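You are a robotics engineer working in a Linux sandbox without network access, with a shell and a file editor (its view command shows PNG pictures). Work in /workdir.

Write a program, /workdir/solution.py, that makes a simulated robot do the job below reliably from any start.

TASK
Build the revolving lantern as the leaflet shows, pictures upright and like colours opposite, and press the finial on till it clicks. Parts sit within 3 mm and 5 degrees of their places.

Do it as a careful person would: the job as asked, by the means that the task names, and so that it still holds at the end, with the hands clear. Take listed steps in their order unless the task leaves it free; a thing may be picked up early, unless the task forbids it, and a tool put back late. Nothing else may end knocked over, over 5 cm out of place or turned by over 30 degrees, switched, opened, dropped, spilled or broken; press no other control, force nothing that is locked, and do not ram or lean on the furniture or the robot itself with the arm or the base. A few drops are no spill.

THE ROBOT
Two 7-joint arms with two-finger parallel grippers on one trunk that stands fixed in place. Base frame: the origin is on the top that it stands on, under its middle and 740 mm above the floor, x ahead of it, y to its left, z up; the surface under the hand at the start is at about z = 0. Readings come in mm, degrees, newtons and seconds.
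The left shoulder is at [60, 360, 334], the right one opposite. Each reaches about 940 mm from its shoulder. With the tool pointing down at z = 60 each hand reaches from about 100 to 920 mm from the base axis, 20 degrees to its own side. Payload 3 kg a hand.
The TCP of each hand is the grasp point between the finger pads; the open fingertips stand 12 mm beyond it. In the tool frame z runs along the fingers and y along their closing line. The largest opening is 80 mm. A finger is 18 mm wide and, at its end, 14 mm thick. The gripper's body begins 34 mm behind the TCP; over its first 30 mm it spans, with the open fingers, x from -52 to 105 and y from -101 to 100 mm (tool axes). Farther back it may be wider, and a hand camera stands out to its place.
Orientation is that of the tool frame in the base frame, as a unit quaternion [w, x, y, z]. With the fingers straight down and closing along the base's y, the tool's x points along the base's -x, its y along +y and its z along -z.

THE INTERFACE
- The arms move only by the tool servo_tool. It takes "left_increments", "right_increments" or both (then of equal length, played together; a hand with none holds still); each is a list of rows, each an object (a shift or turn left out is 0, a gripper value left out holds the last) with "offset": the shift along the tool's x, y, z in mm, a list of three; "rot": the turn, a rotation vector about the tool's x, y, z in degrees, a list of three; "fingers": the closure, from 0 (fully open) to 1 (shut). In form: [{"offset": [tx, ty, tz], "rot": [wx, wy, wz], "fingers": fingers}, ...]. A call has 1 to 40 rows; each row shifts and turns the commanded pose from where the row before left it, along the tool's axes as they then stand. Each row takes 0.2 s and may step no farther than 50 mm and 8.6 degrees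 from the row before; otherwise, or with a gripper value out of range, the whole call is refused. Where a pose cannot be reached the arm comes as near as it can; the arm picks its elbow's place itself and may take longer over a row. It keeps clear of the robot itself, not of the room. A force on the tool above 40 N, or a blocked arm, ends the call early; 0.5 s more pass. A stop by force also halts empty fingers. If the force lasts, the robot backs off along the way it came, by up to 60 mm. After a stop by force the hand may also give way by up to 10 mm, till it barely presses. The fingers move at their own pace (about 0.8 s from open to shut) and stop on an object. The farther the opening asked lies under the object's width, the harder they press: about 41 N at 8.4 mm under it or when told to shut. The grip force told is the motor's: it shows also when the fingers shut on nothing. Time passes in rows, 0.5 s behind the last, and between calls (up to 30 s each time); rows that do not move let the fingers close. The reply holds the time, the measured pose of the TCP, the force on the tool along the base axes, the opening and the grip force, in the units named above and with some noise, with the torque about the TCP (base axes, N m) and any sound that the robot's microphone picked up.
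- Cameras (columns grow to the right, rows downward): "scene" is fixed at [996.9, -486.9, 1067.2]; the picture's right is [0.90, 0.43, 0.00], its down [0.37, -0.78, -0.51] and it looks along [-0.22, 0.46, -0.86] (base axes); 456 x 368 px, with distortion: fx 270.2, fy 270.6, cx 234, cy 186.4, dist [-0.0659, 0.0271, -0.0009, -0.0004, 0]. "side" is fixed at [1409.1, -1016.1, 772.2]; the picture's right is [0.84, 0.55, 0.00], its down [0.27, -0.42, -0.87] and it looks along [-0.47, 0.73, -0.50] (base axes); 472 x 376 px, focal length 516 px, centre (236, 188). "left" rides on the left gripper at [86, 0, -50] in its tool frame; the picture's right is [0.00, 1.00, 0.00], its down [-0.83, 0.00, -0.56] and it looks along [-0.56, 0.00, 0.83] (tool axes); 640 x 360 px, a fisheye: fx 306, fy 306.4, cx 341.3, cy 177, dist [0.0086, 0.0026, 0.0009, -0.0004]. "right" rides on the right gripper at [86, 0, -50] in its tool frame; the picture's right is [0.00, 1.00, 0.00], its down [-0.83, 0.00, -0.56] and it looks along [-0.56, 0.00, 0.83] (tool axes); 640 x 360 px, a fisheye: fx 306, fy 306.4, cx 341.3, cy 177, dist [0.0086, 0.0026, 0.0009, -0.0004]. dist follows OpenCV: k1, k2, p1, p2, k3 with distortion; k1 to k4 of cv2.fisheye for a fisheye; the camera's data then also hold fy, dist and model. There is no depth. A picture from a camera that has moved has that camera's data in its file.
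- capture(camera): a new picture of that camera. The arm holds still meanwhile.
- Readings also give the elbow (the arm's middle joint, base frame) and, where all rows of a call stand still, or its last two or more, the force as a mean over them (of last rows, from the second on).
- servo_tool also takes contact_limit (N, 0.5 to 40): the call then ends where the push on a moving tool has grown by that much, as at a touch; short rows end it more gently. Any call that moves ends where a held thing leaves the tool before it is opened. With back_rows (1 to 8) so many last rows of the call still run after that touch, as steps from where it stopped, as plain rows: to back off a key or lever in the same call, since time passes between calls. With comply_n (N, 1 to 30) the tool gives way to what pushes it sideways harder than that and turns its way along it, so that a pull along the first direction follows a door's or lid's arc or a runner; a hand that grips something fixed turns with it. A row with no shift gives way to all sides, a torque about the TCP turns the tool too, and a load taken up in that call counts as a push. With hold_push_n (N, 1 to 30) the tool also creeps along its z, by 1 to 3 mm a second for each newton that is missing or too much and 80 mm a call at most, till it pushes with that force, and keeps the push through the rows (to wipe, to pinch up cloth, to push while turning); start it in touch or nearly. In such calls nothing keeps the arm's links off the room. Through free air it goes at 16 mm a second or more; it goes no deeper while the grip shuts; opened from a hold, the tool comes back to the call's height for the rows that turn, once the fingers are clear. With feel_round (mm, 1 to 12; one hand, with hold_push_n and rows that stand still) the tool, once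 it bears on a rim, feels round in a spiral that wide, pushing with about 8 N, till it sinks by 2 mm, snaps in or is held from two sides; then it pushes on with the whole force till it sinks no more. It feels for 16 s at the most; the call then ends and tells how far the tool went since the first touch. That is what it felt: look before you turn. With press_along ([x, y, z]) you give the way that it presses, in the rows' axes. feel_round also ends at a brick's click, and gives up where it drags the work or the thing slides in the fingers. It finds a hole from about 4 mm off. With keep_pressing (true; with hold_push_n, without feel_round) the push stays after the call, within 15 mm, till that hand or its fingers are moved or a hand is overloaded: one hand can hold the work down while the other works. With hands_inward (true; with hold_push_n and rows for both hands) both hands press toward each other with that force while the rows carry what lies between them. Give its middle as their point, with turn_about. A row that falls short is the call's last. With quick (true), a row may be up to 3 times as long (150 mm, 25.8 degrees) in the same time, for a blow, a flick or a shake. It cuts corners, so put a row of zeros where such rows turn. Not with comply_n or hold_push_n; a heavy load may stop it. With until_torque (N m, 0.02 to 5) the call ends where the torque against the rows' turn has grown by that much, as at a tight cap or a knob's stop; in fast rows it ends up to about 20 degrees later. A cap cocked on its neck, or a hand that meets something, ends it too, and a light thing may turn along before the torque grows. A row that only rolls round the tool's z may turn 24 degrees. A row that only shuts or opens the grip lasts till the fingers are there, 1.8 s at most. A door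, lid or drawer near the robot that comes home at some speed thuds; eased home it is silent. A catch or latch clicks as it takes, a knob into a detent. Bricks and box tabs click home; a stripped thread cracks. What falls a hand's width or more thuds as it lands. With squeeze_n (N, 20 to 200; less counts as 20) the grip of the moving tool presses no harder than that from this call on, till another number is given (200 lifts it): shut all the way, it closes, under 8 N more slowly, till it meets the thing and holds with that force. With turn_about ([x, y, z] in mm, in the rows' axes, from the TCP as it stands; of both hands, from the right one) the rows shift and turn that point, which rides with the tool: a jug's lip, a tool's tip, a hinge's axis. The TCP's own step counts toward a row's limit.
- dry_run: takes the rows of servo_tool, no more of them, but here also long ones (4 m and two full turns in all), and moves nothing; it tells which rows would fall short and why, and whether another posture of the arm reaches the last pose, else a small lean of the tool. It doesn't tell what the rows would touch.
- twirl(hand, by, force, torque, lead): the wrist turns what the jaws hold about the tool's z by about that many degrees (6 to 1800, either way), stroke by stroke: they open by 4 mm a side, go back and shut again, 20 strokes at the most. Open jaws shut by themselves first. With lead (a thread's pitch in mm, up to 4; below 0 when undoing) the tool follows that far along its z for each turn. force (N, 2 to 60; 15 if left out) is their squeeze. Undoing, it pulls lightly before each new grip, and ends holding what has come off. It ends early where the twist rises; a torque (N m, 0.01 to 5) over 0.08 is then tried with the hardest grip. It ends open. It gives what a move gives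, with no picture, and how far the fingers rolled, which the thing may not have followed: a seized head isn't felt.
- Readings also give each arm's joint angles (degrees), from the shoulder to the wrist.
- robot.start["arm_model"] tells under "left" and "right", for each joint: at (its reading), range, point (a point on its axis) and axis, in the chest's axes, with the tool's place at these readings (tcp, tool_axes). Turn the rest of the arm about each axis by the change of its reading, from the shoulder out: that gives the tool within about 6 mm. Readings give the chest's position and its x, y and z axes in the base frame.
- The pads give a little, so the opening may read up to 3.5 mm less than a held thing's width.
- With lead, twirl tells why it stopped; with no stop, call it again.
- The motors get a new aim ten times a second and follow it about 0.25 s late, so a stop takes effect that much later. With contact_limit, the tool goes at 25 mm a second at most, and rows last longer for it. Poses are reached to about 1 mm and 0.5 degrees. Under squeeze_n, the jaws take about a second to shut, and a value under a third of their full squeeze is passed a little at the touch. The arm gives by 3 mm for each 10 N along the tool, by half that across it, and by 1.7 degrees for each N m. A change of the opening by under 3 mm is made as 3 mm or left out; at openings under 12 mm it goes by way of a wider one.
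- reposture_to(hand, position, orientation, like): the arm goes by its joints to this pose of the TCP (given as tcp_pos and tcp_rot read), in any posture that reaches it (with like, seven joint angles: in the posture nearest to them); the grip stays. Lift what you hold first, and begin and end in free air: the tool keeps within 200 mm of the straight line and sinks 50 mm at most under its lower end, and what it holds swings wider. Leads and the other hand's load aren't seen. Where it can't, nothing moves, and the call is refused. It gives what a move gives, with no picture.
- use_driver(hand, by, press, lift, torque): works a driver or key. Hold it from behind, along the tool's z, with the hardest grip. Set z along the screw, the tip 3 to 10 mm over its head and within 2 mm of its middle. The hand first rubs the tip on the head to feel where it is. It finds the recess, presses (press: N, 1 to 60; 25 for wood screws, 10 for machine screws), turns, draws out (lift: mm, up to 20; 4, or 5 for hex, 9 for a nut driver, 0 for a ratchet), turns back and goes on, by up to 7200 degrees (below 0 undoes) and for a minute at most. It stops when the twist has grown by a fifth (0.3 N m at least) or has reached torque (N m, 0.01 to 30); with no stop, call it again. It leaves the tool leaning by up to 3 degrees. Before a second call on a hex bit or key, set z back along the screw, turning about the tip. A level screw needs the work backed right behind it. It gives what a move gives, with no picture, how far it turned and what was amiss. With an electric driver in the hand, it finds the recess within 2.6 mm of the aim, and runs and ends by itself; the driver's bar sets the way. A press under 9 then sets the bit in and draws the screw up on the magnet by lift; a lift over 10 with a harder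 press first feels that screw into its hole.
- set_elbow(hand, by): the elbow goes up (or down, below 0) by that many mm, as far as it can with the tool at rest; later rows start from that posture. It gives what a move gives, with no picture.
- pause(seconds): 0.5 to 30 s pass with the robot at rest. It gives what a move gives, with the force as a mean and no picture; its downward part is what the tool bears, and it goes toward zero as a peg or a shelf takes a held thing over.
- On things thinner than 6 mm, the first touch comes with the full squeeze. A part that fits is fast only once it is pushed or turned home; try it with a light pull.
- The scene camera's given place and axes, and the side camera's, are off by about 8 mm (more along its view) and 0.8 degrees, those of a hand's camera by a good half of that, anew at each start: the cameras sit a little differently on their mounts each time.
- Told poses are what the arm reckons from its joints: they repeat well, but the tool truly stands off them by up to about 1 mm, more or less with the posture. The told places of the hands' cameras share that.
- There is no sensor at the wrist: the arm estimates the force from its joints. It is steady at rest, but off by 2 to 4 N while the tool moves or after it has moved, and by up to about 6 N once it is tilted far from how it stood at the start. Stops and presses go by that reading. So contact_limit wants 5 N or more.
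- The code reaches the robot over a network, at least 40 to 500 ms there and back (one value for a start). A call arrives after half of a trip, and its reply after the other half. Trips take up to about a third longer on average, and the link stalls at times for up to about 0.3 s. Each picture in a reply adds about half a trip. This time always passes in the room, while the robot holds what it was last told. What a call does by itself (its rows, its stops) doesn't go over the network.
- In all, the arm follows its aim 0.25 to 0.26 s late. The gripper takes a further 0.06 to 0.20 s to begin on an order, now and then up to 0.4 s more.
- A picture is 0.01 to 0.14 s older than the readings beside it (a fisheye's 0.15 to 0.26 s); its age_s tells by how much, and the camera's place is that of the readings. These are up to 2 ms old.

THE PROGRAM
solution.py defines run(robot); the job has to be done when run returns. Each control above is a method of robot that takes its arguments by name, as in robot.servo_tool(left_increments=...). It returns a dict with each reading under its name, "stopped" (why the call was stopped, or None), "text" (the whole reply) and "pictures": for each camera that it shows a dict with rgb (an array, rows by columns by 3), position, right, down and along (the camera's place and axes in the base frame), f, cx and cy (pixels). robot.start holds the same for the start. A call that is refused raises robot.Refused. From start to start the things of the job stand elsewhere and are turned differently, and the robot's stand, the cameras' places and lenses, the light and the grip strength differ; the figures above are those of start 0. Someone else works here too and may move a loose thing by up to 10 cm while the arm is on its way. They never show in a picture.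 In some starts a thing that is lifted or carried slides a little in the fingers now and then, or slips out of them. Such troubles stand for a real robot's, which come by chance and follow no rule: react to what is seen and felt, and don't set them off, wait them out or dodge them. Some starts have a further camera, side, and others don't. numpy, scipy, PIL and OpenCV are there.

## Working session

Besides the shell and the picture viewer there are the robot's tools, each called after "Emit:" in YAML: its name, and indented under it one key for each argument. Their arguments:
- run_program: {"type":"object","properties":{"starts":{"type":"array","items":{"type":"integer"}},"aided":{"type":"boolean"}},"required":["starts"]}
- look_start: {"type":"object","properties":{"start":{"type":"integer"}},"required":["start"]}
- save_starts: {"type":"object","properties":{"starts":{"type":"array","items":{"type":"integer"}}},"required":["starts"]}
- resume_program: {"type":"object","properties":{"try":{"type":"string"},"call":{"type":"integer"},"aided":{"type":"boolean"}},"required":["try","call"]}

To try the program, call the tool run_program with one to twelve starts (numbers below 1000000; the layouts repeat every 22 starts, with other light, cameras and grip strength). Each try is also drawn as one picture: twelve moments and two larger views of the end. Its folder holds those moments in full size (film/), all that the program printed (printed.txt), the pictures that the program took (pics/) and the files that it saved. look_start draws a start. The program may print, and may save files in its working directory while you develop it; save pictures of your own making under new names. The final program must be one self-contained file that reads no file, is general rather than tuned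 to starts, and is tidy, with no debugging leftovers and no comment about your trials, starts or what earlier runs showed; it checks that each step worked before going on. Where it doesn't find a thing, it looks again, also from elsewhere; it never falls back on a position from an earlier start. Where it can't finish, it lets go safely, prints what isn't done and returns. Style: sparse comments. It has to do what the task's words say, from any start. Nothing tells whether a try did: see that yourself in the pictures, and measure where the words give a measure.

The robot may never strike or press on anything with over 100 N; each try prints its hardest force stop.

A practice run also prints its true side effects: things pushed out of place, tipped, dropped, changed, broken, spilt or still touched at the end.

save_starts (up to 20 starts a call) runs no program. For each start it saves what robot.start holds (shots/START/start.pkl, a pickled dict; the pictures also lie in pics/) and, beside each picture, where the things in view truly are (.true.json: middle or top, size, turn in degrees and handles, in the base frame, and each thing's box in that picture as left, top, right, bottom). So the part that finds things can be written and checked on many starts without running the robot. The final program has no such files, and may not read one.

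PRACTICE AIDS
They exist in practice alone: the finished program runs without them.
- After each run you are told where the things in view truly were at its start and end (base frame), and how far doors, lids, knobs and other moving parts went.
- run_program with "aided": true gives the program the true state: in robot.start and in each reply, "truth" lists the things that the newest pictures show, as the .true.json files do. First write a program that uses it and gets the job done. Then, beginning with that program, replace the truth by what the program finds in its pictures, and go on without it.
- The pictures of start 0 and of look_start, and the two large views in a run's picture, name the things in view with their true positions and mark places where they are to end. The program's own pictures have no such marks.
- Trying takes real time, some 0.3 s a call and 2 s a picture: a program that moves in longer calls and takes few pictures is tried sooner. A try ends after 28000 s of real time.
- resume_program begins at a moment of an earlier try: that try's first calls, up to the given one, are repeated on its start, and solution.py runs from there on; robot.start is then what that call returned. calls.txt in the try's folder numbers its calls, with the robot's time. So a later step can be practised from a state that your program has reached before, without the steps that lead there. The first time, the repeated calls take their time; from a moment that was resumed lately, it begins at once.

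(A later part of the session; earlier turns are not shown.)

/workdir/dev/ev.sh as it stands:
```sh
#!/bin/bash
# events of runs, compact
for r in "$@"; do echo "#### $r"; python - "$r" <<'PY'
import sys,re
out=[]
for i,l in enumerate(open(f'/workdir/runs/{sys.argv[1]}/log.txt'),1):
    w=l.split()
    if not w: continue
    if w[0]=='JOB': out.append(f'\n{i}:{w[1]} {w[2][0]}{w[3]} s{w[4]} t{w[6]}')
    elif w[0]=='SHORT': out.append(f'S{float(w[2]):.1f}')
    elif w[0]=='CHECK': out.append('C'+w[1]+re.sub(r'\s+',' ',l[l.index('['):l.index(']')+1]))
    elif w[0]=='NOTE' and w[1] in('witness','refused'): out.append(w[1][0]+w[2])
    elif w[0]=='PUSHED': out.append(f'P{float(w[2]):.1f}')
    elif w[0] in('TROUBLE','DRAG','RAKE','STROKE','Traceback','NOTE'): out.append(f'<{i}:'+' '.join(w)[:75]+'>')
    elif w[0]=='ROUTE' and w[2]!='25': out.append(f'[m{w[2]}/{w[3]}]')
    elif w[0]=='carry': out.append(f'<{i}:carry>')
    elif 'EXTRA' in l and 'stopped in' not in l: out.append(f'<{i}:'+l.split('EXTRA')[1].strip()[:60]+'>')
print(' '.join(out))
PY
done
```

Emit:
run_program:
  starts: [121,103,114,115,116,117,118,119]

```text
start 121: the program ran to its end; ended at 1136 s after 694 calls; force stops 0; side effects: none; picture: runs/060_start121/film.png
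truly, at the start (base frame, mm): lantern base middle [700.0, -3.0, 11.0], turned 83.0 degrees; lantern light middle [890.0, 178.0, 9.0], turned -149.0 degrees; spindle middle [780.0, 156.0, 47.0], turned 99.0 degrees; paper drum middle [882.0, 291.0, 36.0], turned 148.0 degrees; grooved post middle [774.0, 196.0, 73.0], turned 99.0 degrees; grooved post middle [768.0, 235.0, 73.0], turned 99.0 degrees; grooved post middle [762.0, 275.0, 73.0], turned 99.0 degrees; grooved post middle [756.0, 314.0, 73.0], turned 99.0 degrees; yellow lantern panel middle [831.0, 402.0, 63.0], turned 90.0 degrees; pink lantern panel middle [797.0, 402.0, 63.0], turned 90.0 degrees; yellow lantern panel middle [759.0, 403.0, 63.0], turned 90.0 degrees; pink lantern panel middle [721.0, 403.0, 63.0], turned 90.0 degrees; top frame middle [795.0, -473.0, 13.0], turned 22.0 degrees; lantern roof middle [748.0, -184.0, 31.0], turned 91.0 degrees; finial middle [572.0, 96.0, 9.0], turned -172.0 degrees; lantern leaflet middle [551.0, -315.0, 133.0], turned 88.0 degrees
truly, at the end (base frame, mm): lantern base middle [701.0, -4.0, 11.0], turned 82.0 degrees; lantern light middle [702.0, -4.0, 27.0], turned -154.0 degrees; paper drum middle [701.0, -4.0, 87.0], turned -172.0 degrees; grooved post middle [747.0, -63.0, 73.0], turned -8.0 degrees; grooved post middle [656.0, 56.0, 73.0], turned 82.0 degrees; grooved post middle [642.0, -49.0, 73.0], turned -8.0 degrees; grooved post middle [761.0, 41.0, 73.0], turned -8.0 degrees; yellow lantern panel middle [649.0, 4.0, 73.0], turned 82.0 degrees; pink lantern panel middle [695.0, -56.0, 73.0], turned -8.0 degrees; yellow lantern panel middle [754.0, -11.0, 73.0], turned 82.0 degrees; pink lantern panel middle [709.0, 48.0, 73.0], turned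 -8.0 degrees; top frame middle [702.0, -4.0, 134.0], turned 82.0 degrees; lantern roof middle [702.0, -4.0, 163.0], turned 172.0 degrees; finial middle [702.0, -4.0, 201.0], turned -82.0 degrees; xylophone leaflet middle [559.0, 380.0, 133.0], turned -90.0 degrees; lantern leaflet middle [551.0, -315.0, 133.0], turned 88.0 degrees
The lantern is built.

start 103: the program ran to its end; ended at 1096 s after 647 calls; force stops 0; side effects: none; picture: runs/060_start103/film.png
truly, at the start (base frame, mm): lantern base middle [617.0, -154.0, 11.0], turned 112.0 degrees; lantern light middle [819.0, 7.0, 9.0], turned -92.0 degrees; spindle middle [727.0, -8.0, 47.0], turned 91.0 degrees; paper drum middle [875.0, 158.0, 36.0], turned 42.0 degrees; grooved post middle [727.0, 32.0, 73.0], turned 91.0 degrees; grooved post middle [726.0, 72.0, 73.0], turned 91.0 degrees; grooved post middle [725.0, 112.0, 73.0], turned 91.0 degrees; grooved post middle [725.0, 152.0, 73.0], turned 91.0 degrees; yellow lantern panel middle [843.0, 327.0, 63.0], turned 100.0 degrees; pink lantern panel middle [810.0, 321.0, 63.0], turned 100.0 degrees; yellow lantern panel middle [772.0, 314.0, 63.0], turned 100.0 degrees; pink lantern panel middle [735.0, 307.0, 63.0], turned 100.0 degrees; top frame middle [820.0, -532.0, 14.0], turned -151.0 degrees; lantern roof middle [816.0, -187.0, 31.0], turned -116.0 degrees; finial middle [820.0, -58.0, 9.0], turned 89.0 degrees; gift box leaflet middle [551.0, 720.0, 133.0], turned 90.0 degrees
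truly, at the end (base frame, mm): lantern base middle [616.0, -153.0, 11.0], turned 111.0 degrees; lantern light middle [617.0, -153.0, 27.0], turned -45.0 degrees; spindle middle [617.0, -153.0, 65.0], turned 36.0 degrees; paper drum middle [617.0, -153.0, 87.0], turned -11.0 degrees; grooved post middle [647.0, -85.0, 73.0], turned 111.0 degrees; grooved post middle [685.0, -184.0, 73.0], turned 111.0 degrees; grooved post middle [586.0, -222.0, 73.0], turned 111.0 degrees; grooved post middle [548.0, -123.0, 73.0], turned 21.0 degrees; yellow lantern panel middle [666.0, -135.0, 73.0], turned 111.0 degrees; pink lantern panel middle [597.0, -104.0, 73.0], turned 21.0 degrees; yellow lantern panel middle [567.0, -173.0, 73.0], turned 111.0 degrees; pink lantern panel middle [636.0, -203.0, 73.0], turned 21.0 degrees; top frame middle [617.0, -154.0, 134.0], turned -159.0 degrees; lantern roof middle [617.0, -154.0, 163.0], turned -69.0 degrees; finial middle [617.0, -154.0, 201.0], turned -84.0 degrees; lantern leaflet middle [578.0, -486.0, 133.0], turned 93.0 degrees
The lantern is built.

start 114: the program ran to its end; ended at 1023 s after 599 calls; force stops 0; side effects: none; picture: runs/060_start114/film.png
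truly, at the start (base frame, mm): lantern base middle [573.0, -8.0, 11.0], turned -100.0 degrees; lantern light middle [824.0, -20.0, 9.0], turned -155.0 degrees; spindle middle [731.0, 84.0, 47.0], turned 83.0 degrees; paper drum middle [854.0, 73.0, 36.0], turned 127.0 degrees; grooved post middle [736.0, 124.0, 73.0], turned 83.0 degrees; grooved post middle [741.0, 163.0, 73.0], turned 83.0 degrees; grooved post middle [745.0, 203.0, 73.0], turned 83.0 degrees; grooved post middle [750.0, 243.0, 73.0], turned 83.0 degrees; yellow lantern panel middle [823.0, 345.0, 63.0], turned 97.0 degrees; pink lantern panel middle [790.0, 340.0, 63.0], turned 97.0 degrees; yellow lantern panel middle [752.0, 336.0, 63.0], turned 97.0 degrees; pink lantern panel middle [715.0, 331.0, 63.0], turned 97.0 degrees; top frame middle [828.0, -411.0, 17.0], turned -92.0 degrees; lantern roof middle [788.0, -222.0, 31.0], turned 60.0 degrees; finial middle [716.0, -29.0, 9.0], turned -152.0 degrees; gift box leaflet middle [551.0, 770.0, 133.0], turned 90.0 degrees
truly, at the end (base frame, mm): lantern base middle [574.0, -7.0, 11.0], turned -100.0 degrees; lantern light middle [575.0, -8.0, 27.0], turned -91.0 degrees; spindle middle [575.0, -8.0, 65.0], turned 110.0 degrees; paper drum middle [575.0, -8.0, 87.0], turned 10.0 degrees; grooved post middle [636.0, 36.0, 73.0], turned 80.0 degrees; grooved post middle [513.0, -51.0, 73.0], turned -10.0 degrees; grooved post middle [531.0, 54.0, 73.0], turned -8.0 degrees; grooved post middle [617.0, -69.0, 73.0], turned -10.0 degrees; yellow lantern panel middle [584.0, 45.0, 73.0], turned -10.0 degrees; pink lantern panel middle [522.0, 2.0, 73.0], turned 80.0 degrees; yellow lantern panel middle [565.0, -60.0, 73.0], turned -10.0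 degrees; pink lantern panel middle [627.0, -16.0, 73.0], turned -100.0 degrees; top frame middle [575.0, -7.0, 134.0], turned -10.0 degrees; lantern roof middle [576.0, -7.0, 163.0], turned 80.0 degrees; finial middle [576.0, -7.0, 201.0], turned -41.0 degrees; lantern leaflet middle [549.0, -423.0, 133.0], turned 90.0 degrees
The lantern is built.

start 115: the program ran to its end; ended at 1113 s after 697 calls; force stops 0; side effects: none; picture: runs/060_start115/film.png
truly, at the start (base frame, mm): lantern base middle [715.0, -62.0, 11.0], turned 99.0 degrees; lantern light middle [836.0, 76.0, 9.0], turned -2.0 degrees; spindle middle [734.0, 82.0, 47.0], turned 84.0 degrees; paper drum middle [853.0, 189.0, 36.0], turned 49.0 degrees; grooved post middle [738.0, 122.0, 73.0], turned 84.0 degrees; grooved post middle [742.0, 162.0, 73.0], turned 84.0 degrees; grooved post middle [746.0, 202.0, 73.0], turned 84.0 degrees; grooved post middle [750.0, 242.0, 73.0], turned 84.0 degrees; yellow lantern panel middle [846.0, 363.0, 63.0], turned 80.0 degrees; pink lantern panel middle [813.0, 369.0, 63.0], turned 80.0 degrees; yellow lantern panel middle [776.0, 376.0, 63.0], turned 80.0 degrees; pink lantern panel middle [738.0, 382.0, 63.0], turned 80.0 degrees; top frame middle [800.0, -457.0, 18.0], turned 33.0 degrees; lantern roof middle [821.0, -245.0, 31.0], turned 123.0 degrees; finial middle [854.0, -28.0, 9.0], turned -72.0 degrees; gift box leaflet middle [551.0, 770.0, 133.0], turned 90.0 degrees
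truly, at the end (base frame, mm): lantern base middle [716.0, -65.0, 11.0], turned 99.0 degrees; lantern light middle [716.0, -65.0, 27.0], turned -43.0 degrees; spindle middle [716.0, -65.0, 65.0], turned 39.0 degrees; paper drum middle [716.0, -65.0, 87.0], turned -47.0 degrees; grooved post middle [776.0, -109.0, 73.0], turned 99.0 degrees; grooved post middle [672.0, -125.0, 73.0], turned -81.0 degrees; grooved post middle [656.0, -21.0, 73.0], turned 10.0 degrees; grooved post middle [760.0, -4.0, 73.0], turned -173.0 degrees; yellow lantern panel middle [768.0, -57.0, 73.0], turned -81.0 degrees; pink lantern panel middle [709.0, -12.0, 73.0], turned 9.0 degrees; yellow lantern panel middle [664.0, -73.0, 73.0], turned 98.0 degrees; pink lantern panel middle [724.0, -117.0, 73.0], turned -171.0 degrees; top frame middle [716.0, -65.0, 134.0], turned 9.0 degrees; lantern roof middle [717.0, -64.0, 163.0], turned 99.0 degrees; finial middle [717.0, -64.0, 201.0], turned 24.0 degrees; lantern leaflet middle [545.0, -424.0, 133.0], turned 89.0 degrees
The lantern is built.

start 116: the program ran to its end; ended at 1389 s after 896 calls; force stops 0; side effects: none; picture: runs/060_start116/film.png
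truly, at the start (base frame, mm): lantern base middle [654.0, 48.0, 11.0], turned 61.0 degrees; lantern light middle [859.0, -20.0, 9.0], turned -86.0 degrees; spindle middle [731.0, 197.0, 47.0], turned 90.0 degrees; paper drum middle [835.0, 261.0, 36.0], turned -163.0 degrees; grooved post middle [731.0, 237.0, 73.0], turned 90.0 degrees; grooved post middle [730.0, 277.0, 73.0], turned 90.0 degrees; grooved post middle [730.0, 317.0, 73.0], turned 90.0 degrees; grooved post middle [730.0, 357.0, 73.0], turned 90.0 degrees; yellow lantern panel middle [849.0, 464.0, 63.0], turned 99.0 degrees; pink lantern panel middle [816.0, 459.0, 63.0], turned 99.0 degrees; yellow lantern panel middle [778.0, 452.0, 63.0], turned 99.0 degrees; pink lantern panel middle [741.0, 446.0, 63.0], turned 99.0 degrees; top frame middle [771.0, -359.0, 14.0], turned 98.0 degrees; lantern roof middle [778.0, -159.0, 31.0], turned 89.0 degrees; finial middle [862.0, 88.0, 9.0], turned -146.0 degrees; beater middle [405.0, -144.0, 63.0], turned -90.0 degrees
truly, at the end (base frame, mm): lantern base middle [654.0, 48.0, 11.0], turned 61.0 degrees; lantern light middle [655.0, 48.0, 27.0], turned 155.0 degrees; spindle middle [655.0, 48.0, 65.0], turned 45.0 degrees; paper drum middle [655.0, 48.0, 87.0], turned -134.0 degrees; grooved post middle [675.0, -24.0, 73.0], turned 61.0 degrees; grooved post middle [583.0, 28.0, 73.0], turned 60.0 degrees; grooved post middle [727.0, 69.0, 73.0], turned 151.0 degrees; grooved post middle [634.0, 121.0, 73.0], turned 61.0 degrees; yellow lantern panel middle [609.0, 74.0, 73.0], turned 61.0 degrees; pink lantern panel middle [681.0, 95.0, 73.0], turned -29.0 degrees; yellow lantern panel middle [702.0, 23.0, 73.0], turned 61.0 degrees; pink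 lantern panel middle [630.0, 2.0, 73.0], turned -29.0 degrees; top frame middle [656.0, 49.0, 134.0], turned 151.0 degrees; lantern roof middle [656.0, 49.0, 163.0], turned 151.0 degrees; finial middle [656.0, 49.0, 201.0], turned 45.0 degrees; xylophone leaflet middle [559.0, 430.0, 133.0], turned -90.0 degrees
The lantern is built.

start 117: the program ran to its end; ended at 506 s after 333 calls; force stops 0; side effects: none; picture: runs/060_start117/film.png
truly, at the start (base frame, mm): lantern base middle [584.0, -95.0, 11.0], turned 8.0 degrees; lantern light middle [890.0, 124.0, 9.0], turned -115.0 degrees; spindle middle [701.0, 46.0, 47.0], turned 89.0 degrees; paper drum middle [911.0, -147.0, 36.0], turned -145.0 degrees; grooved post middle [702.0, 86.0, 73.0], turned 89.0 degrees; grooved post middle [703.0, 126.0, 73.0], turned 89.0 degrees; grooved post middle [703.0, 166.0, 73.0], turned 89.0 degrees; grooved post middle [704.0, 206.0, 73.0], turned 89.0 degrees; yellow lantern panel middle [872.0, 308.0, 63.0], turned 86.0 degrees; pink lantern panel middle [839.0, 310.0, 63.0], turned 86.0 degrees; yellow lantern panel middle [801.0, 312.0, 63.0], turned 86.0 degrees; pink lantern panel middle [763.0, 315.0, 63.0], turned 86.0 degrees; top frame middle [751.0, -462.0, 18.0], turned 64.0 degrees; lantern roof middle [751.0, -154.0, 31.0], turned 98.0 degrees; finial middle [776.0, 1.0, 9.0], turned -17.0 degrees; gift box leaflet middle [551.0, 720.0, 133.0], turned 90.0 degrees
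truly, at the end (base frame, mm): lantern base middle [584.0, -95.0, 11.0], turned 8.0 degrees; lantern light middle [584.0, -94.0, 27.0], turned 11.0 degrees; spindle middle [585.0, -94.0, 65.0], turned 84.0 degrees; paper drum middle [587.0, -97.0, 88.0], turned -49.0 degrees; grooved post middle [702.0, 88.0, 73.0], turned 89.0 degrees; grooved post middle [703.0, 127.0, 73.0], turned 89.0 degrees; grooved post middle [703.0, 167.0, 73.0], turned 89.0 degrees; grooved post middle [704.0, 207.0, 73.0], turned 89.0 degrees; yellow lantern panel middle [872.0, 308.0, 63.0], turned 86.0 degrees; pink lantern panel middle [839.0, 310.0, 63.0], turned 86.0 degrees; yellow lantern panel middle [801.0, 312.0, 63.0], turned 86.0 degrees; pink lantern panel middle [763.0, 315.0, 63.0], turned 86.0 degrees; top frame middle [751.0, -462.0, 18.0], turned 64.0 degrees; lantern roof middle [751.0, -154.0, 31.0], turned 98.0 degrees; finial middle [762.0, -334.0, 9.0], turned -113.0 degrees; lantern leaflet middle [541.0, -445.0, 133.0], turned 90.0 degrees
Not finished, since the drum is nowhere to be seen. Not built in: drum, post, panel, frame, roof, finial.

start 118: the program ran to its end; ended at 1060 s after 678 calls; force stops 0; side effects: none; picture: runs/060_start118/film.png
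truly, at the start (base frame, mm): lantern base middle [622.0, 99.0, 11.0], turned -119.0 degrees; lantern light middle [808.0, 253.0, 9.0], turned 117.0 degrees; spindle middle [706.0, 237.0, 47.0], turned 86.0 degrees; paper drum middle [837.0, 93.0, 36.0], turned -167.0 degrees; grooved post middle [709.0, 277.0, 73.0], turned 86.0 degrees; grooved post middle [712.0, 317.0, 73.0], turned 86.0 degrees; grooved post middle [715.0, 357.0, 73.0], turned 86.0 degrees; grooved post middle [718.0, 397.0, 73.0], turned 86.0 degrees; yellow lantern panel middle [897.0, 400.0, 63.0], turned 92.0 degrees; pink lantern panel middle [863.0, 398.0, 63.0], turned 92.0 degrees; yellow lantern panel middle [825.0, 397.0, 63.0], turned 92.0 degrees; pink lantern panel middle [787.0, 395.0, 63.0], turned 92.0 degrees; top frame middle [779.0, -351.0, 14.0], turned 159.0 degrees; lantern roof middle [796.0, -88.0, 31.0], turned 95.0 degrees; finial middle [749.0, 46.0, 9.0], turned 131.0 degrees; lantern leaflet middle [551.0, -288.0, 133.0], turned 89.0 degrees
truly, at the end (base frame, mm): lantern base middle [624.0, 100.0, 11.0], turned -118.0 degrees; lantern light middle [625.0, 100.0, 27.0], turned 73.0 degrees; spindle middle [624.0, 99.0, 65.0], turned -164.0 degrees; paper drum middle [625.0, 99.0, 87.0], turned 178.0 degrees; grooved post middle [552.0, 78.0, 73.0], turned 58.0 degrees; grooved post middle [696.0, 122.0, 73.0], turned 62.0 degrees; grooved post middle [603.0, 172.0, 73.0], turned 62.0 degrees; grooved post middle [646.0, 28.0, 73.0], turned -29.0 degrees; yellow lantern panel middle [600.0, 53.0, 73.0], turned -28.0 degrees; pink lantern panel middle [671.0, 74.0, 73.0], turned 62.0 degrees; yellow lantern panel middle [650.0, 147.0, 73.0], turned -28.0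 degrees; pink lantern panel middle [578.0, 125.0, 73.0], turned 62.0 degrees; top frame middle [624.0, 100.0, 134.0], turned -118.0 degrees; lantern roof middle [624.0, 99.0, 163.0], turned 62.0 degrees; finial middle [624.0, 99.0, 201.0], turned 77.0 degrees; xylophone leaflet middle [559.0, 480.0, 133.0], turned -90.0 degrees
The lantern is built.

start 119: the program ran to its end; ended at 1436 s after 752 calls; force stops 0; side effects: none; picture: runs/060_start119/film.png
truly, at the start (base frame, mm): lantern base middle [701.0, -13.0, 11.0], turned 84.0 degrees; lantern light middle [891.0, 448.0, 9.0], turned -101.0 degrees; spindle middle [736.0, 113.0, 47.0], turned 99.0 degrees; paper drum middle [866.0, 14.0, 36.0], turned 85.0 degrees; grooved post middle [729.0, 153.0, 73.0], turned 99.0 degrees; grooved post middle [722.0, 192.0, 73.0], turned 99.0 degrees; grooved post middle [716.0, 232.0, 73.0], turned 99.0 degrees; grooved post middle [709.0, 271.0, 73.0], turned 99.0 degrees; yellow lantern panel middle [818.0, 427.0, 63.0], turned 94.0 degrees; pink lantern panel middle [784.0, 424.0, 63.0], turned 94.0 degrees; yellow lantern panel middle [746.0, 422.0, 63.0], turned 94.0 degrees; pink lantern panel middle [708.0, 419.0, 63.0], turned 94.0 degrees; top frame middle [795.0, -424.0, 15.0], turned -60.0 degrees; lantern roof middle [747.0, -178.0, 31.0], turned 94.0 degrees; finial middle [903.0, -174.0, 9.0], turned 35.0 degrees; beater middle [405.0, -194.0, 63.0], turned -90.0 degrees
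truly, at the end (base frame, mm): lantern base middle [700.0, -13.0, 11.0], turned 85.0 degrees; lantern light middle [699.0, -12.0, 27.0], turned -104.0 degrees; spindle middle [699.0, -12.0, 65.0], turned 38.0 degrees; paper drum middle [700.0, -12.0, 87.0], turned -9.0 degrees; grooved post middle [642.0, -61.0, 73.0], turned 85.0 degrees; grooved post middle [652.0, 45.0, 73.0], turned 84.0 degrees; grooved post middle [757.0, 35.0, 73.0], turned 85.0 degrees; grooved post middle [748.0, -71.0, 73.0], turned -94.0 degrees; yellow lantern panel middle [705.0, 40.0, 73.0], turned -5.0 degrees; pink lantern panel middle [752.0, -17.0, 73.0], turned -95.0 degrees; yellow lantern panel middle [694.0, -66.0, 73.0], turned -5.0 degrees; pink lantern panel middle [647.0, -9.0, 73.0], turned -96.0 degrees; top frame middle [699.0, -13.0, 134.0], turned -5.0 degrees; lantern roof middle [700.0, -13.0, 163.0], turned 175.0 degrees; finial middle [700.0, -13.0, 201.0], turned -111.0 degrees; xylophone leaflet middle [559.0, 380.0, 133.0], turned -90.0 degrees
The lantern is built.
```

```bash
cd /workdir; dev/ev.sh 060_start117 060_start116 060_start119 060_start121; tail -qn1 runs/060_*/log.txt
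```

```text
#### 060_start117
<12:NOTE posture [ 6. -0. -6. -0. 0. -0. 0.]> <46:NOTE posture [ 6. -0. -6. 0. 0. -0. -0.]> <77:carry> <78:carry> <107:RAKE light 0.046362371677406394 ('left', 'post#0') 1> <131:STROKE 0.20711553759764378 0.12251523831038674 [913.25 100.82 2.5 ] [-42.43> w0.16 S-0.4 C0.91[-0.43 0.35 -0.14] 
236:light l0 s0.37 t-20 <254:TROUBLE the light slipped out of the fingers> 
275:light l0 s0.29 t-20 w0.45 S0.5 C0.67[-0.26 -0.07 -0.04] 
371:spindle r0 s0.84 t30 <414:NOTE helper 12.6 [-1.4 -0.2 -2.4] [ 3. -0.8 0.3]> <419:NOTE deep [-0.01 0.19 46.65] [ 0. -1.9 -3.2] [-1.9 -1.1 0.9]> <424:NOTE posture [-7. 0. 7. -0. 0. 1. -0.]> <426:NOTE onward 0.97> w0.42 S0.3 C0.74[-0.64 0.61 0.24] 
510:drum r0 s0.59 t40 w0.81 S0.0 C0.32[-4.4 -3.84 0.24] <606:TROUBLE the drum does not sit right> 
610:drum r0 s0.93 t0 <620:TROUBLE the drum is not where it was> <647:NOTE posture [ 7. 0. -7. -0. -1. 0. 0.]>
#### 060_start116
<45:NOTE posture [ 7. -0. -7. 0. 0. -0. -0.]> <76:carry> 
101:light l0 s0.22 t-40 w0.5 S0.1 C0.88[-0.21 0.4 0.06] <196:carry> 
230:spindle l0 s0.78 t-15 <256:NOTE posture [ 8. -0. -8. 0. 0. -0. 0.]> <258:NOTE posture [ 8. -0. -8. 0. 1. 1. 0.]> <274:NOTE helper 12.5 [ 3.4 -3.3 -0.5] [-0.4 2.8 0.5]> <279:NOTE deep [-0.74 0.11 45.79] [ 5.9 -4.5 -1.9] [-2.9 0.9 1.2]> <286:NOTE onward 0.97> w0.46 S0.6 C0.75[-0.6 -0.31 0.23] 
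370:drum l0 s0.88 t0 w0.8 S0.8 C0.71[ 0.01 -1.01 0.79] <466:DRAG post stand post#0 left [18. 0. 0.] 0.687 0.0 0.87> 
499:post#0 l2 s0.93 t5 w0.62 S0.0 C0.85[-0.12 -0.53 0.22] 
594:post#1 l1 s0.91 t5 w0.48 S0.5 C0.76[0.05 0.11 0.02] 
692:post#3 l0 s0.89 t0 w0.39 S-0.2 C0.76[-0.31 -0.3 0.05] 
796:post#2 l3 s0.92 t5 w0.61 S-0.2 C0.87[-0.13 -0.37 -0.33] 
900:panel#3 l1 s0.57 t-5 w0.59 S-0.1 C0.69[ 0.79 0.53 -0.09] 
1015:panel#0 l0 s0.59 t5 w0.27 S0.1 C0.68[-0.05 -0.27 0.02] 
1131:panel#1 l3 s0.91 t0 w0.33 S-0.2 C0.7[ 0.18 0.05 -0.26] 
1246:panel#2 l2 s0.87 t5 w0.48 S-0.6 C0.67[ 0.32 -0.29 -0.4 ] 
1362:frame r0 s0.94 t0 w0.33 S-1.3 C0.73[ 0.17 -0.74 -1.33] 
1456:roof r0 s0.96 t0 w0.45 S0.9 C0.58[-0.15 -0.1 0.08] <1551:carry> <1576:carry> <1601:carry> <1627:carry> <1650:TROUBLE the finial is out of reach> <1654:carry> <1680:carry> <1706:carry> <1731:carry> <1757:TROUBLE the finial is out of reach> <1761:carry> <1788:carry> <1814:carry> <1840:carry> <1868:TROUBLE the finial is out of reach> <1872:carry> <1898:carry> <1923:carry> 
1949:finial l0 s0.56 t65 w0.43 S1.2 <2026:NOTE press 11.8 False> <2028:NOTE press 16.8 False> <2030:NOTE press 23.2 False> <2031:{'heard': 'snap'}> <2032:NOTE press 26.1 True> C0.65[ 0.09 0.08 -0.57]
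#### 060_start119
<75:RAKE finial 0.124054688369503 ('right', 'post#0') 1> <96:STROKE 0.2633741293740103 0.23701260900573626 [ 927.54 -172.13 2.5 ] [-38.6> w0.49 S-0.4 C0.59[ 0.25 -0.25 -0.43] <215:RAKE light 0.10038205777911213 ('left', 'post#0') 15> <237:STROKE 0.21174382162145247 0.16989810170151629 [907.14 419.59 2.5 ] [-57.5 > w0.51 S1.4 C0.62[0.62 0.07 1.37] 
338:light l0 s0.68 t20 w0.6 S0.1 C0.73[ 0.2 0.04 -0.06] 
434:spindle l0 s0.82 t-15 <459:NOTE posture [ 9. 0. -9. 0. 0. 1. 0.]> <475:NOTE helper 12.7 [ 0.9 -2. -1. ] [ 0.1 -2.1 0.5]> <480:NOTE deep [ 0.41 0.04 47.82] [-0.4 -1.4 -1.7] [ 0.7 -2. 3. ]> <487:NOTE onward 0.97> w0.49 S0.2 C0.74[0.26 0.26 0.13] 
571:drum l0 s0.66 t40 w1.0 S1.3 C0.58[-0.39 0.05 1.03] <669:DRAG post stand post#0 left [36. 6. -0.] 0.423 0.0 0.89> 
700:post#1 l0 s0.95 t-5 [m12/2] w0.42 S-0.1 C0.76[-0.06 0.17 0.33] 
798:post#2 l3 s0.88 t0 w0.42 S-0.2 C0.77[-0.21 -0.38 0.07] 
902:post#3 l2 s0.84 t15 w0.6 S-0.8 C0.67[-0.16 0.03 0.19] 
1004:post#0 l1 s0.97 t0 w0.57 S-0.0 C0.88[-0.42 0.15 -0.04] <1103:DRAG panel stand panel#1 left [40. 3. 0.] 0.216 0.001 0.96> 
1163:panel#0 l3 s0.51 t0 w0.46 S-0.8 C0.61[ 0.61 0.13 -0.28] 
1274:panel#3 l0 s0.6 t0 w0.5 <1375:NOTE slid [-0.5 0.3 -5.5]> S-6.2 C0.58[ 0.29 -0.13 -0.43] 
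1393:panel#1 l2 s0.89 t20 <1427:TROUBLE the panel could not be reached> 
1488:panel#1 l2 s0.72 t20 w0.38 S-0.5 C0.68[ 0.02 -0.33 -0.34] 
1605:panel#2 l1 s0.92 t-5 w0.74 S-0.7 C0.75[-0.66 -0.26 -0.37] 
1720:frame r0 s0.95 t0 w0.34 <1759:NOTE slid [ 0.5 0.1 -3.9]> S-0.7 C0.71[-0.34 -0.4 -0.27] 
1815:roof r0 s0.94 t0 w0.38 S1.4 C0.59[-0.73 -0.58 0.21] <1910:carry> 
1941:finial r0 s0.41 t70 w0.37 S1.1 <2022:NOTE press 8.5 False> <2024:NOTE press 13.5 False> <2025:{'heard': 'snap'}> <2026:NOTE press 17.4 True> C0.64[ 0.11 -0.03 -0.29]
#### 060_start121
<45:NOTE posture [ 9. -0. -10. 0. 0. -0. -0.]> <76:carry> <77:carry> <106:RAKE light 0.20510763948333477 ('left', 'post#0') 15> <130:STROKE 0.31456123816960335 0.28649468044141546 [898.71 209.47 2.5 ] [ -6.47> w0.41 S-0.3 C0.55[-0.3 0.11 -0.02] 
231:light l0 s0.37 t-30 w0.53 S0.7 C0.66[-0.42 0.02 0.04] 
332:spindle l0 s0.81 t-15 <336:NOTE posture [-7. -0. 7. 0. -1. -0. 1.]> <359:NOTE posture [ 8. 0. -8. 0. 0. 0. -0.]> <361:NOTE posture [ 8. -0. -8. 0. 0. 0. 0.]> <375:NOTE slid [0.3 1.3 4.7]> <378:NOTE helper 12.9 [ 0.8 4.9 -1. ] [ 0.1 2.1 -1.2]> <383:NOTE deep [-0.03 0.31 41.56] [ 1.9 4.3 -0.6] [-2. -0.4 5.4]> <391:NOTE onward 0.97> w0.5 <415:NOTE slid [-1.6 -1.9 -4.9]> S0.4 C0.72[-0.62 -0.11 0.2 ] 
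476:drum l0 s0.73 t-20 w0.93 S0.8 C0.79[ 0.15 -0.34 0.66] 
574:post#0 l2 s0.89 t-10 w0.66 S0.2 C0.85[-0.25 0.05 0.23] 
671:post#3 l3 s0.93 t0 w0.48 S-0.0 C0.89[0.13 0.05 0.02] 
771:post#2 l1 s0.92 t5 w0.39 S0.4 C0.83[-0.03 -0.43 0.01] 
872:post#1 l0 s0.97 t5 w0.41 S-0.5 C0.75[-0.11 0.09 -0.18] <974:DRAG panel stand panel#1 left [24. -0. -0.] 0.313 0.001 0.95> 
1039:panel#3 l3 s0.58 t5 w0.41 <1078:NOTE posture [ 11. 0. -11. -0. 0. 0. -0.]> S0.2 C0.67[ 1.15 -0.34 -0.12] 
1151:panel#0 l0 s0.62 t-5 w0.42 S-0.3 C0.54[-0.02 -0.33 -0.39] 
1266:panel#2 l2 s0.88 t20 w0.34 S-0.1 C0.66[ 0.15 0.13 -0.3 ] 
1381:panel#1 l1 s0.93 t0 w0.64 S-0.0 C0.74[-0.32 -0.11 -0.12] 
1497:frame r0 s0.95 t0 w0.39 S-0.0 C0.77[ 0.14 -0.47 -0.28] 
1592:roof r0 s0.94 t0 w0.37 S1.0 C0.52[ 0.45 -0.24 0.25] <1690:carry> <1691:carry> 
1727:finial r0 s0.82 t65 w0.35 <1752:NOTE posture [ 6. -0. -6. 0. -1. -0. 0.]> S1.3 <1810:NOTE press 13.3 False> <1812:NOTE press 18.0 False> <1813:{'heard': 'snap'}> <1814:NOTE press 21.6 True> C0.52[ 0.05 0.05 -0.17]
RSS 267 cpu 213
RSS 415 cpu 208
RSS 430 cpu 211
RSS 376 cpu 280
RSS 270 cpu 89
RSS 395 cpu 267
RSS 379 cpu 242
RSS 356 cpu 218
```

View /workdir/runs/060_start117/film.png

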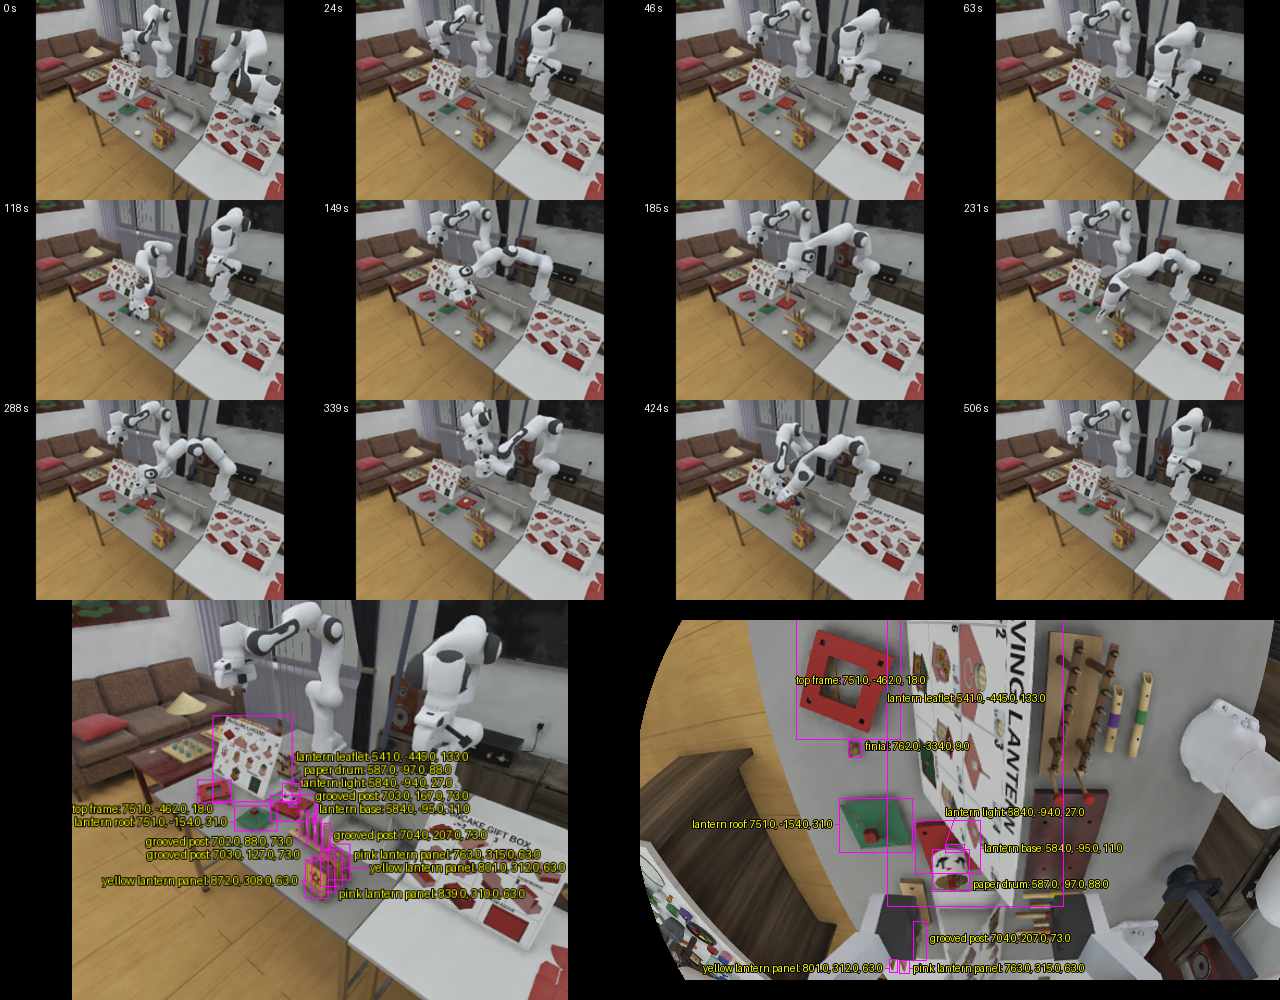

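```bash
cd /workdir; cat dev/lg.sh; dev/lg.sh 060_start117 560,680 | cut -c1-190
```

```text
#!/bin/bash
# short log: no pauses/repos/plain servos
sed -n "${2:-1,\$}p" /workdir/runs/$1/log.txt | grep -v -E "\] (pause|repos)|^  view|servo .  p" | sed -e 's/the force on the tool changed.*//' -e "s/'contact_limit'/cl/" | cut -c1-190
  fit 201 lantern v[53] share 0.87 d[-0.09 -0.84 -0.77  0.03 -0.02 -0.  ] at [584.2  -94.75  -0.49] yaw 7.7 lean 0.0
  fit 202 drum v[52, 53] share 0.38 d[ 0.03  0.02 -0.19  0.   -0.09 -0.  ] at [584.07 -94.13 114.72] yaw 97.9 lean 0.3
  fit 203 drum v[52, 53] share 0.00 d[-1.08  0.01 -1.67 -0.    0.57  0.  ] at [584.8  -95.04  92.58] yaw 97.9 lean 0.4
  fit 204 drum v[52, 53] share 0.02 d[ 0.08 -0.   -0.39  0.    0.64 -0.  ] at [584.89 -95.14  94.85] yaw 97.9 lean 0.5
  fit 205 drum v[52, 53] share 0.01 d[ 2.01 -0.02  1.98  0.    0.2  -0.  ] at [584.43 -94.53  95.79] yaw 97.9 lean 0.1
  fit 206 drum v[52, 53] share 0.01 d[-0.07  0.02 -0.02 -0.   -0.01  0.  ] at [584.02 -94.06 102.66] yaw 97.9 lean 0.2
  fit 207 drum v[52, 53] share 0.56 d[-2.31  0.15 -7.95  0.01  0.08 -0.  ] at [586.1  -96.89 114.17] yaw 97.9 lean 0.1
  fit 208 drum v[52, 53] share 0.53 d[ 0.05  0.13 -5.01  0.    0.53 -0.  ] at [586.42 -97.29 114.4 ] yaw 97.9 lean 0.4
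  fit 209 drum v[52, 53] share 0.55 d[ 2.56  0.11 -2.02  0.    0.67 -0.  ] at [586.51 -97.39 114.5 ] yaw 97.9 lean 0.5
  fit 210 drum v[52, 53] share 0.55 d[ 5.09  0.09  1.01  0.    0.72 -0.  ] at [586.52 -97.4  114.56] yaw 97.9 lean 0.6
  fit 211 drum v[52, 53] share 0.52 d[ 7.65  0.06  4.04  0.01  0.74 -0.  ] at [586.52 -97.36 114.59] yaw 97.9 lean 0.6
  fit 212 drum v[52, 53] share 0.00 d[-0. -0. -0. -0. -0.  0.] at [584.07 -94.09 126.6 ] yaw 97.9 lean 0.2
  [280 424.3] servo r {cl: 7} p[582.9 -90.6 123.6] F[ 1.8 -0.4  4.4] M[-0.09  0.12  0.33] g13.2  
  fit 213 lantern v[54, 55] share 0.89 d[ 0.17 -0.2   0.49  0.04 -0.05 -0.06] at [584.37 -94.07   0.77] yaw 7.6 lean 0.1
  fit 214 lantern v[54, 55] share 0.94 d[ 0.33 -0.46  0.84  0.06 -0.14 -0.12] at [584.56 -94.31   1.12] yaw 7.5 lean 0.2
  fit 215 lantern v[55] share 0.88 d[-0.03 -0.51 -1.05  0.02 -0.    0.  ] at [584.41 -94.58  -0.28] yaw 7.6 lean 0.1
  fit 216 drum v[54, 55] share 0.68 d[-0.56  0.01 -0.05  0.01 -0.04 -0.01] at [584.62 -93.26  51.77] yaw 98.0 lean 0.0
  fit 217 drum v[54, 55] share 0.02 d[ 1.45 -0.02 -0.64  0.    2.74 -0.  ] at [588.68 -98.43  27.22] yaw 98.0 lean 2.8
  fit 218 drum v[54, 55] share 0.01 d[-0.18  0.   -0.32 -0.    0.42  0.  ] at [585.34 -94.2   31.76] yaw 98.0 lean 0.4
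  fit 219 drum v[54, 55] share 0.03 d[-1.21  0.01 -2.21 -0.    2.79  0.  ] at [587.83 -97.4   38.12] yaw 98.0 lean 2.8
  fit 220 drum v[54, 55] share 0.05 d[-1.28 -0.04 -1.98 -0.    1.67  0.  ] at [586.62 -95.75  41.86] yaw 98.0 lean 1.7
  fit 221 drum v[54, 55] share 0.64 d[-5.77 -0.01 -6.06  0.01 -0.09 -0.01] at [584.52 -93.07  51.72] yaw 98.0 lean 0.1
  fit 222 drum v[54, 55] share 0.66 d[-3.31 -0.01 -3.05  0.01  0.   -0.01] at [584.56 -93.15  51.85] yaw 98.0 lean 0.0
  fit 223 drum v[54, 55] share 0.65 d[-0.85 -0.06 -0.04  0.01  0.05 -0.  ] at [584.6  -93.14  51.95] yaw 98.0 lean 0.1
  fit 224 drum v[54, 55] share 0.66 d[ 1.65 -0.08  2.97  0.    0.01 -0.  ] at [584.57 -93.07  52.05] yaw 98.0 lean 0.0
  fit 225 drum v[54, 55] share 0.64 d[ 4.12 -0.1   5.98 -0.   -0.01  0.  ] at [584.54 -93.02  52.15] yaw 98.0 lean 0.0
  fit 226 drum v[54, 55] share 0.06 d[-0.13  0.    0.59  0.    0.62 -0.  ] at [585.   -93.76  63.05] yaw 98.0 lean 0.6
   SHORT drum 0.01483412697359654 [0.26 0.76]
  fit 227 lantern v[56, 57] share 0.89 d[ 0.22  0.12 -0.09  0.01 -0.01  0.01] at [584.57 -93.93   0.68] yaw 7.6 lean 0.0
  fit 228 lantern v[56, 57] share 0.88 d[ 0.22  0.23 -0.21  0.03  0.    0.01] at [584.56 -93.81   0.56] yaw 7.6 lean 0.0
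  fit 229 lantern v[57] share 0.88 d[-0.28 -0.54 -0.91  0.02 -0.01  0.  ] at [584.37 -94.5   -0.23] yaw 7.6 lean 0.0
  fit 230 drum v[56, 57] share 0.15 d[ 0.03 -0.04  0.11 -0.01 -0.03 -0.  ] at [584.61 -93.86  51.78] yaw 98.0 lean 0.0
  fit 231 drum v[56, 57] share 0.32 d[-4.55 -3.94 -0.74 -5.62  8.38  0.  ] at [588.99 -97.71  51.92] yaw 97.6 lean 10.1
  fit 232 drum v[56, 57] share 0.20 d[ 1.21  1.   -1.26 -1.    2.98  0.  ] at [583.29 -92.59  55.41] yaw 98.0 lean 3.1
  fit 233 drum v[56, 57] share 0.18 d[ 3.53  1.97 -0.69  0.09  0.53  0.  ] at [582.14 -90.59  59.98] yaw 98.0 lean 0.5
  fit 234 drum v[56, 57] share 0.19 d[ 4.93  1.28 -2.75 -0.49 -0.8   0.  ] at [582.53 -89.38  61.92] yaw 98.0 lean 0.9
   CHECK 0.32 [-4.4  -3.84  0.24] 10.093808409790235
TROUBLE the drum does not sit right
PLANS [('drum', 'r', 0, 0.93)]
JOB drum right 0 0.93 tilt 0
ROUTE left 25 2
ROUTE right 25 1
  fit 235 drum v[58] share 0.35 d[-2.07  0.59 -0.   -0.    0.   -0.  ] at [588.68 -99.83  52.16] yaw 97.6 lean 10.1
TROUBLE the drum is not where it was
ROUTE right 25 1
ROUTE right 25 1
  fit 236 drum v[59, 60, 61] share 0.33 d[ 3.59  1.37  0.   -0.    0.   -0.  ] at [581.91 -91.13  51.67] yaw 113.1 lean 0.0
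ROUTE right 25 1
ROUTE left 25 1
  fit 237 drum v[59, 60, 61, 62] share 0.36 d[ 4.07  1.43  0.   -0.    0.   -0.  ] at [581.66 -90.72  51.67] yaw 113.1 lean 0.0
ROUTE left 25 1
ROUTE right 25 1
NOTE posture [ 7.  0. -7. -0. -1.  0.  0.]
  fit 238 drum v[59, 60, 61, 62, 63] share 0.35 d[ 4.28  1.21  0.   -0.    0.   -0.  ] at [581.78 -90.44  51.67] yaw 113.1 lean 0.0
ROUTE right 25 1
ROUTE left 25 1
  fit 239 drum v[59, 60, 61, 62, 63, 64] share 0.39 d[ 4.64  1.43  0.   -0.    0.   -0.  ] at [581.44 -90.19  51.67] yaw 113.1 lean 0.0
ROUTE left 25 1
ROUTE right 25 1
  fit 240 drum v[59, 60, 61, 62, 63, 64, 65] share 0.39 d[ 4.64  1.43  0.   -0.    0.   -0.  ] at [581.44 -90.19  51.67] yaw 113.1 lean 0.0
ROUTE right 25 1
RSS 270 cpu 89
```

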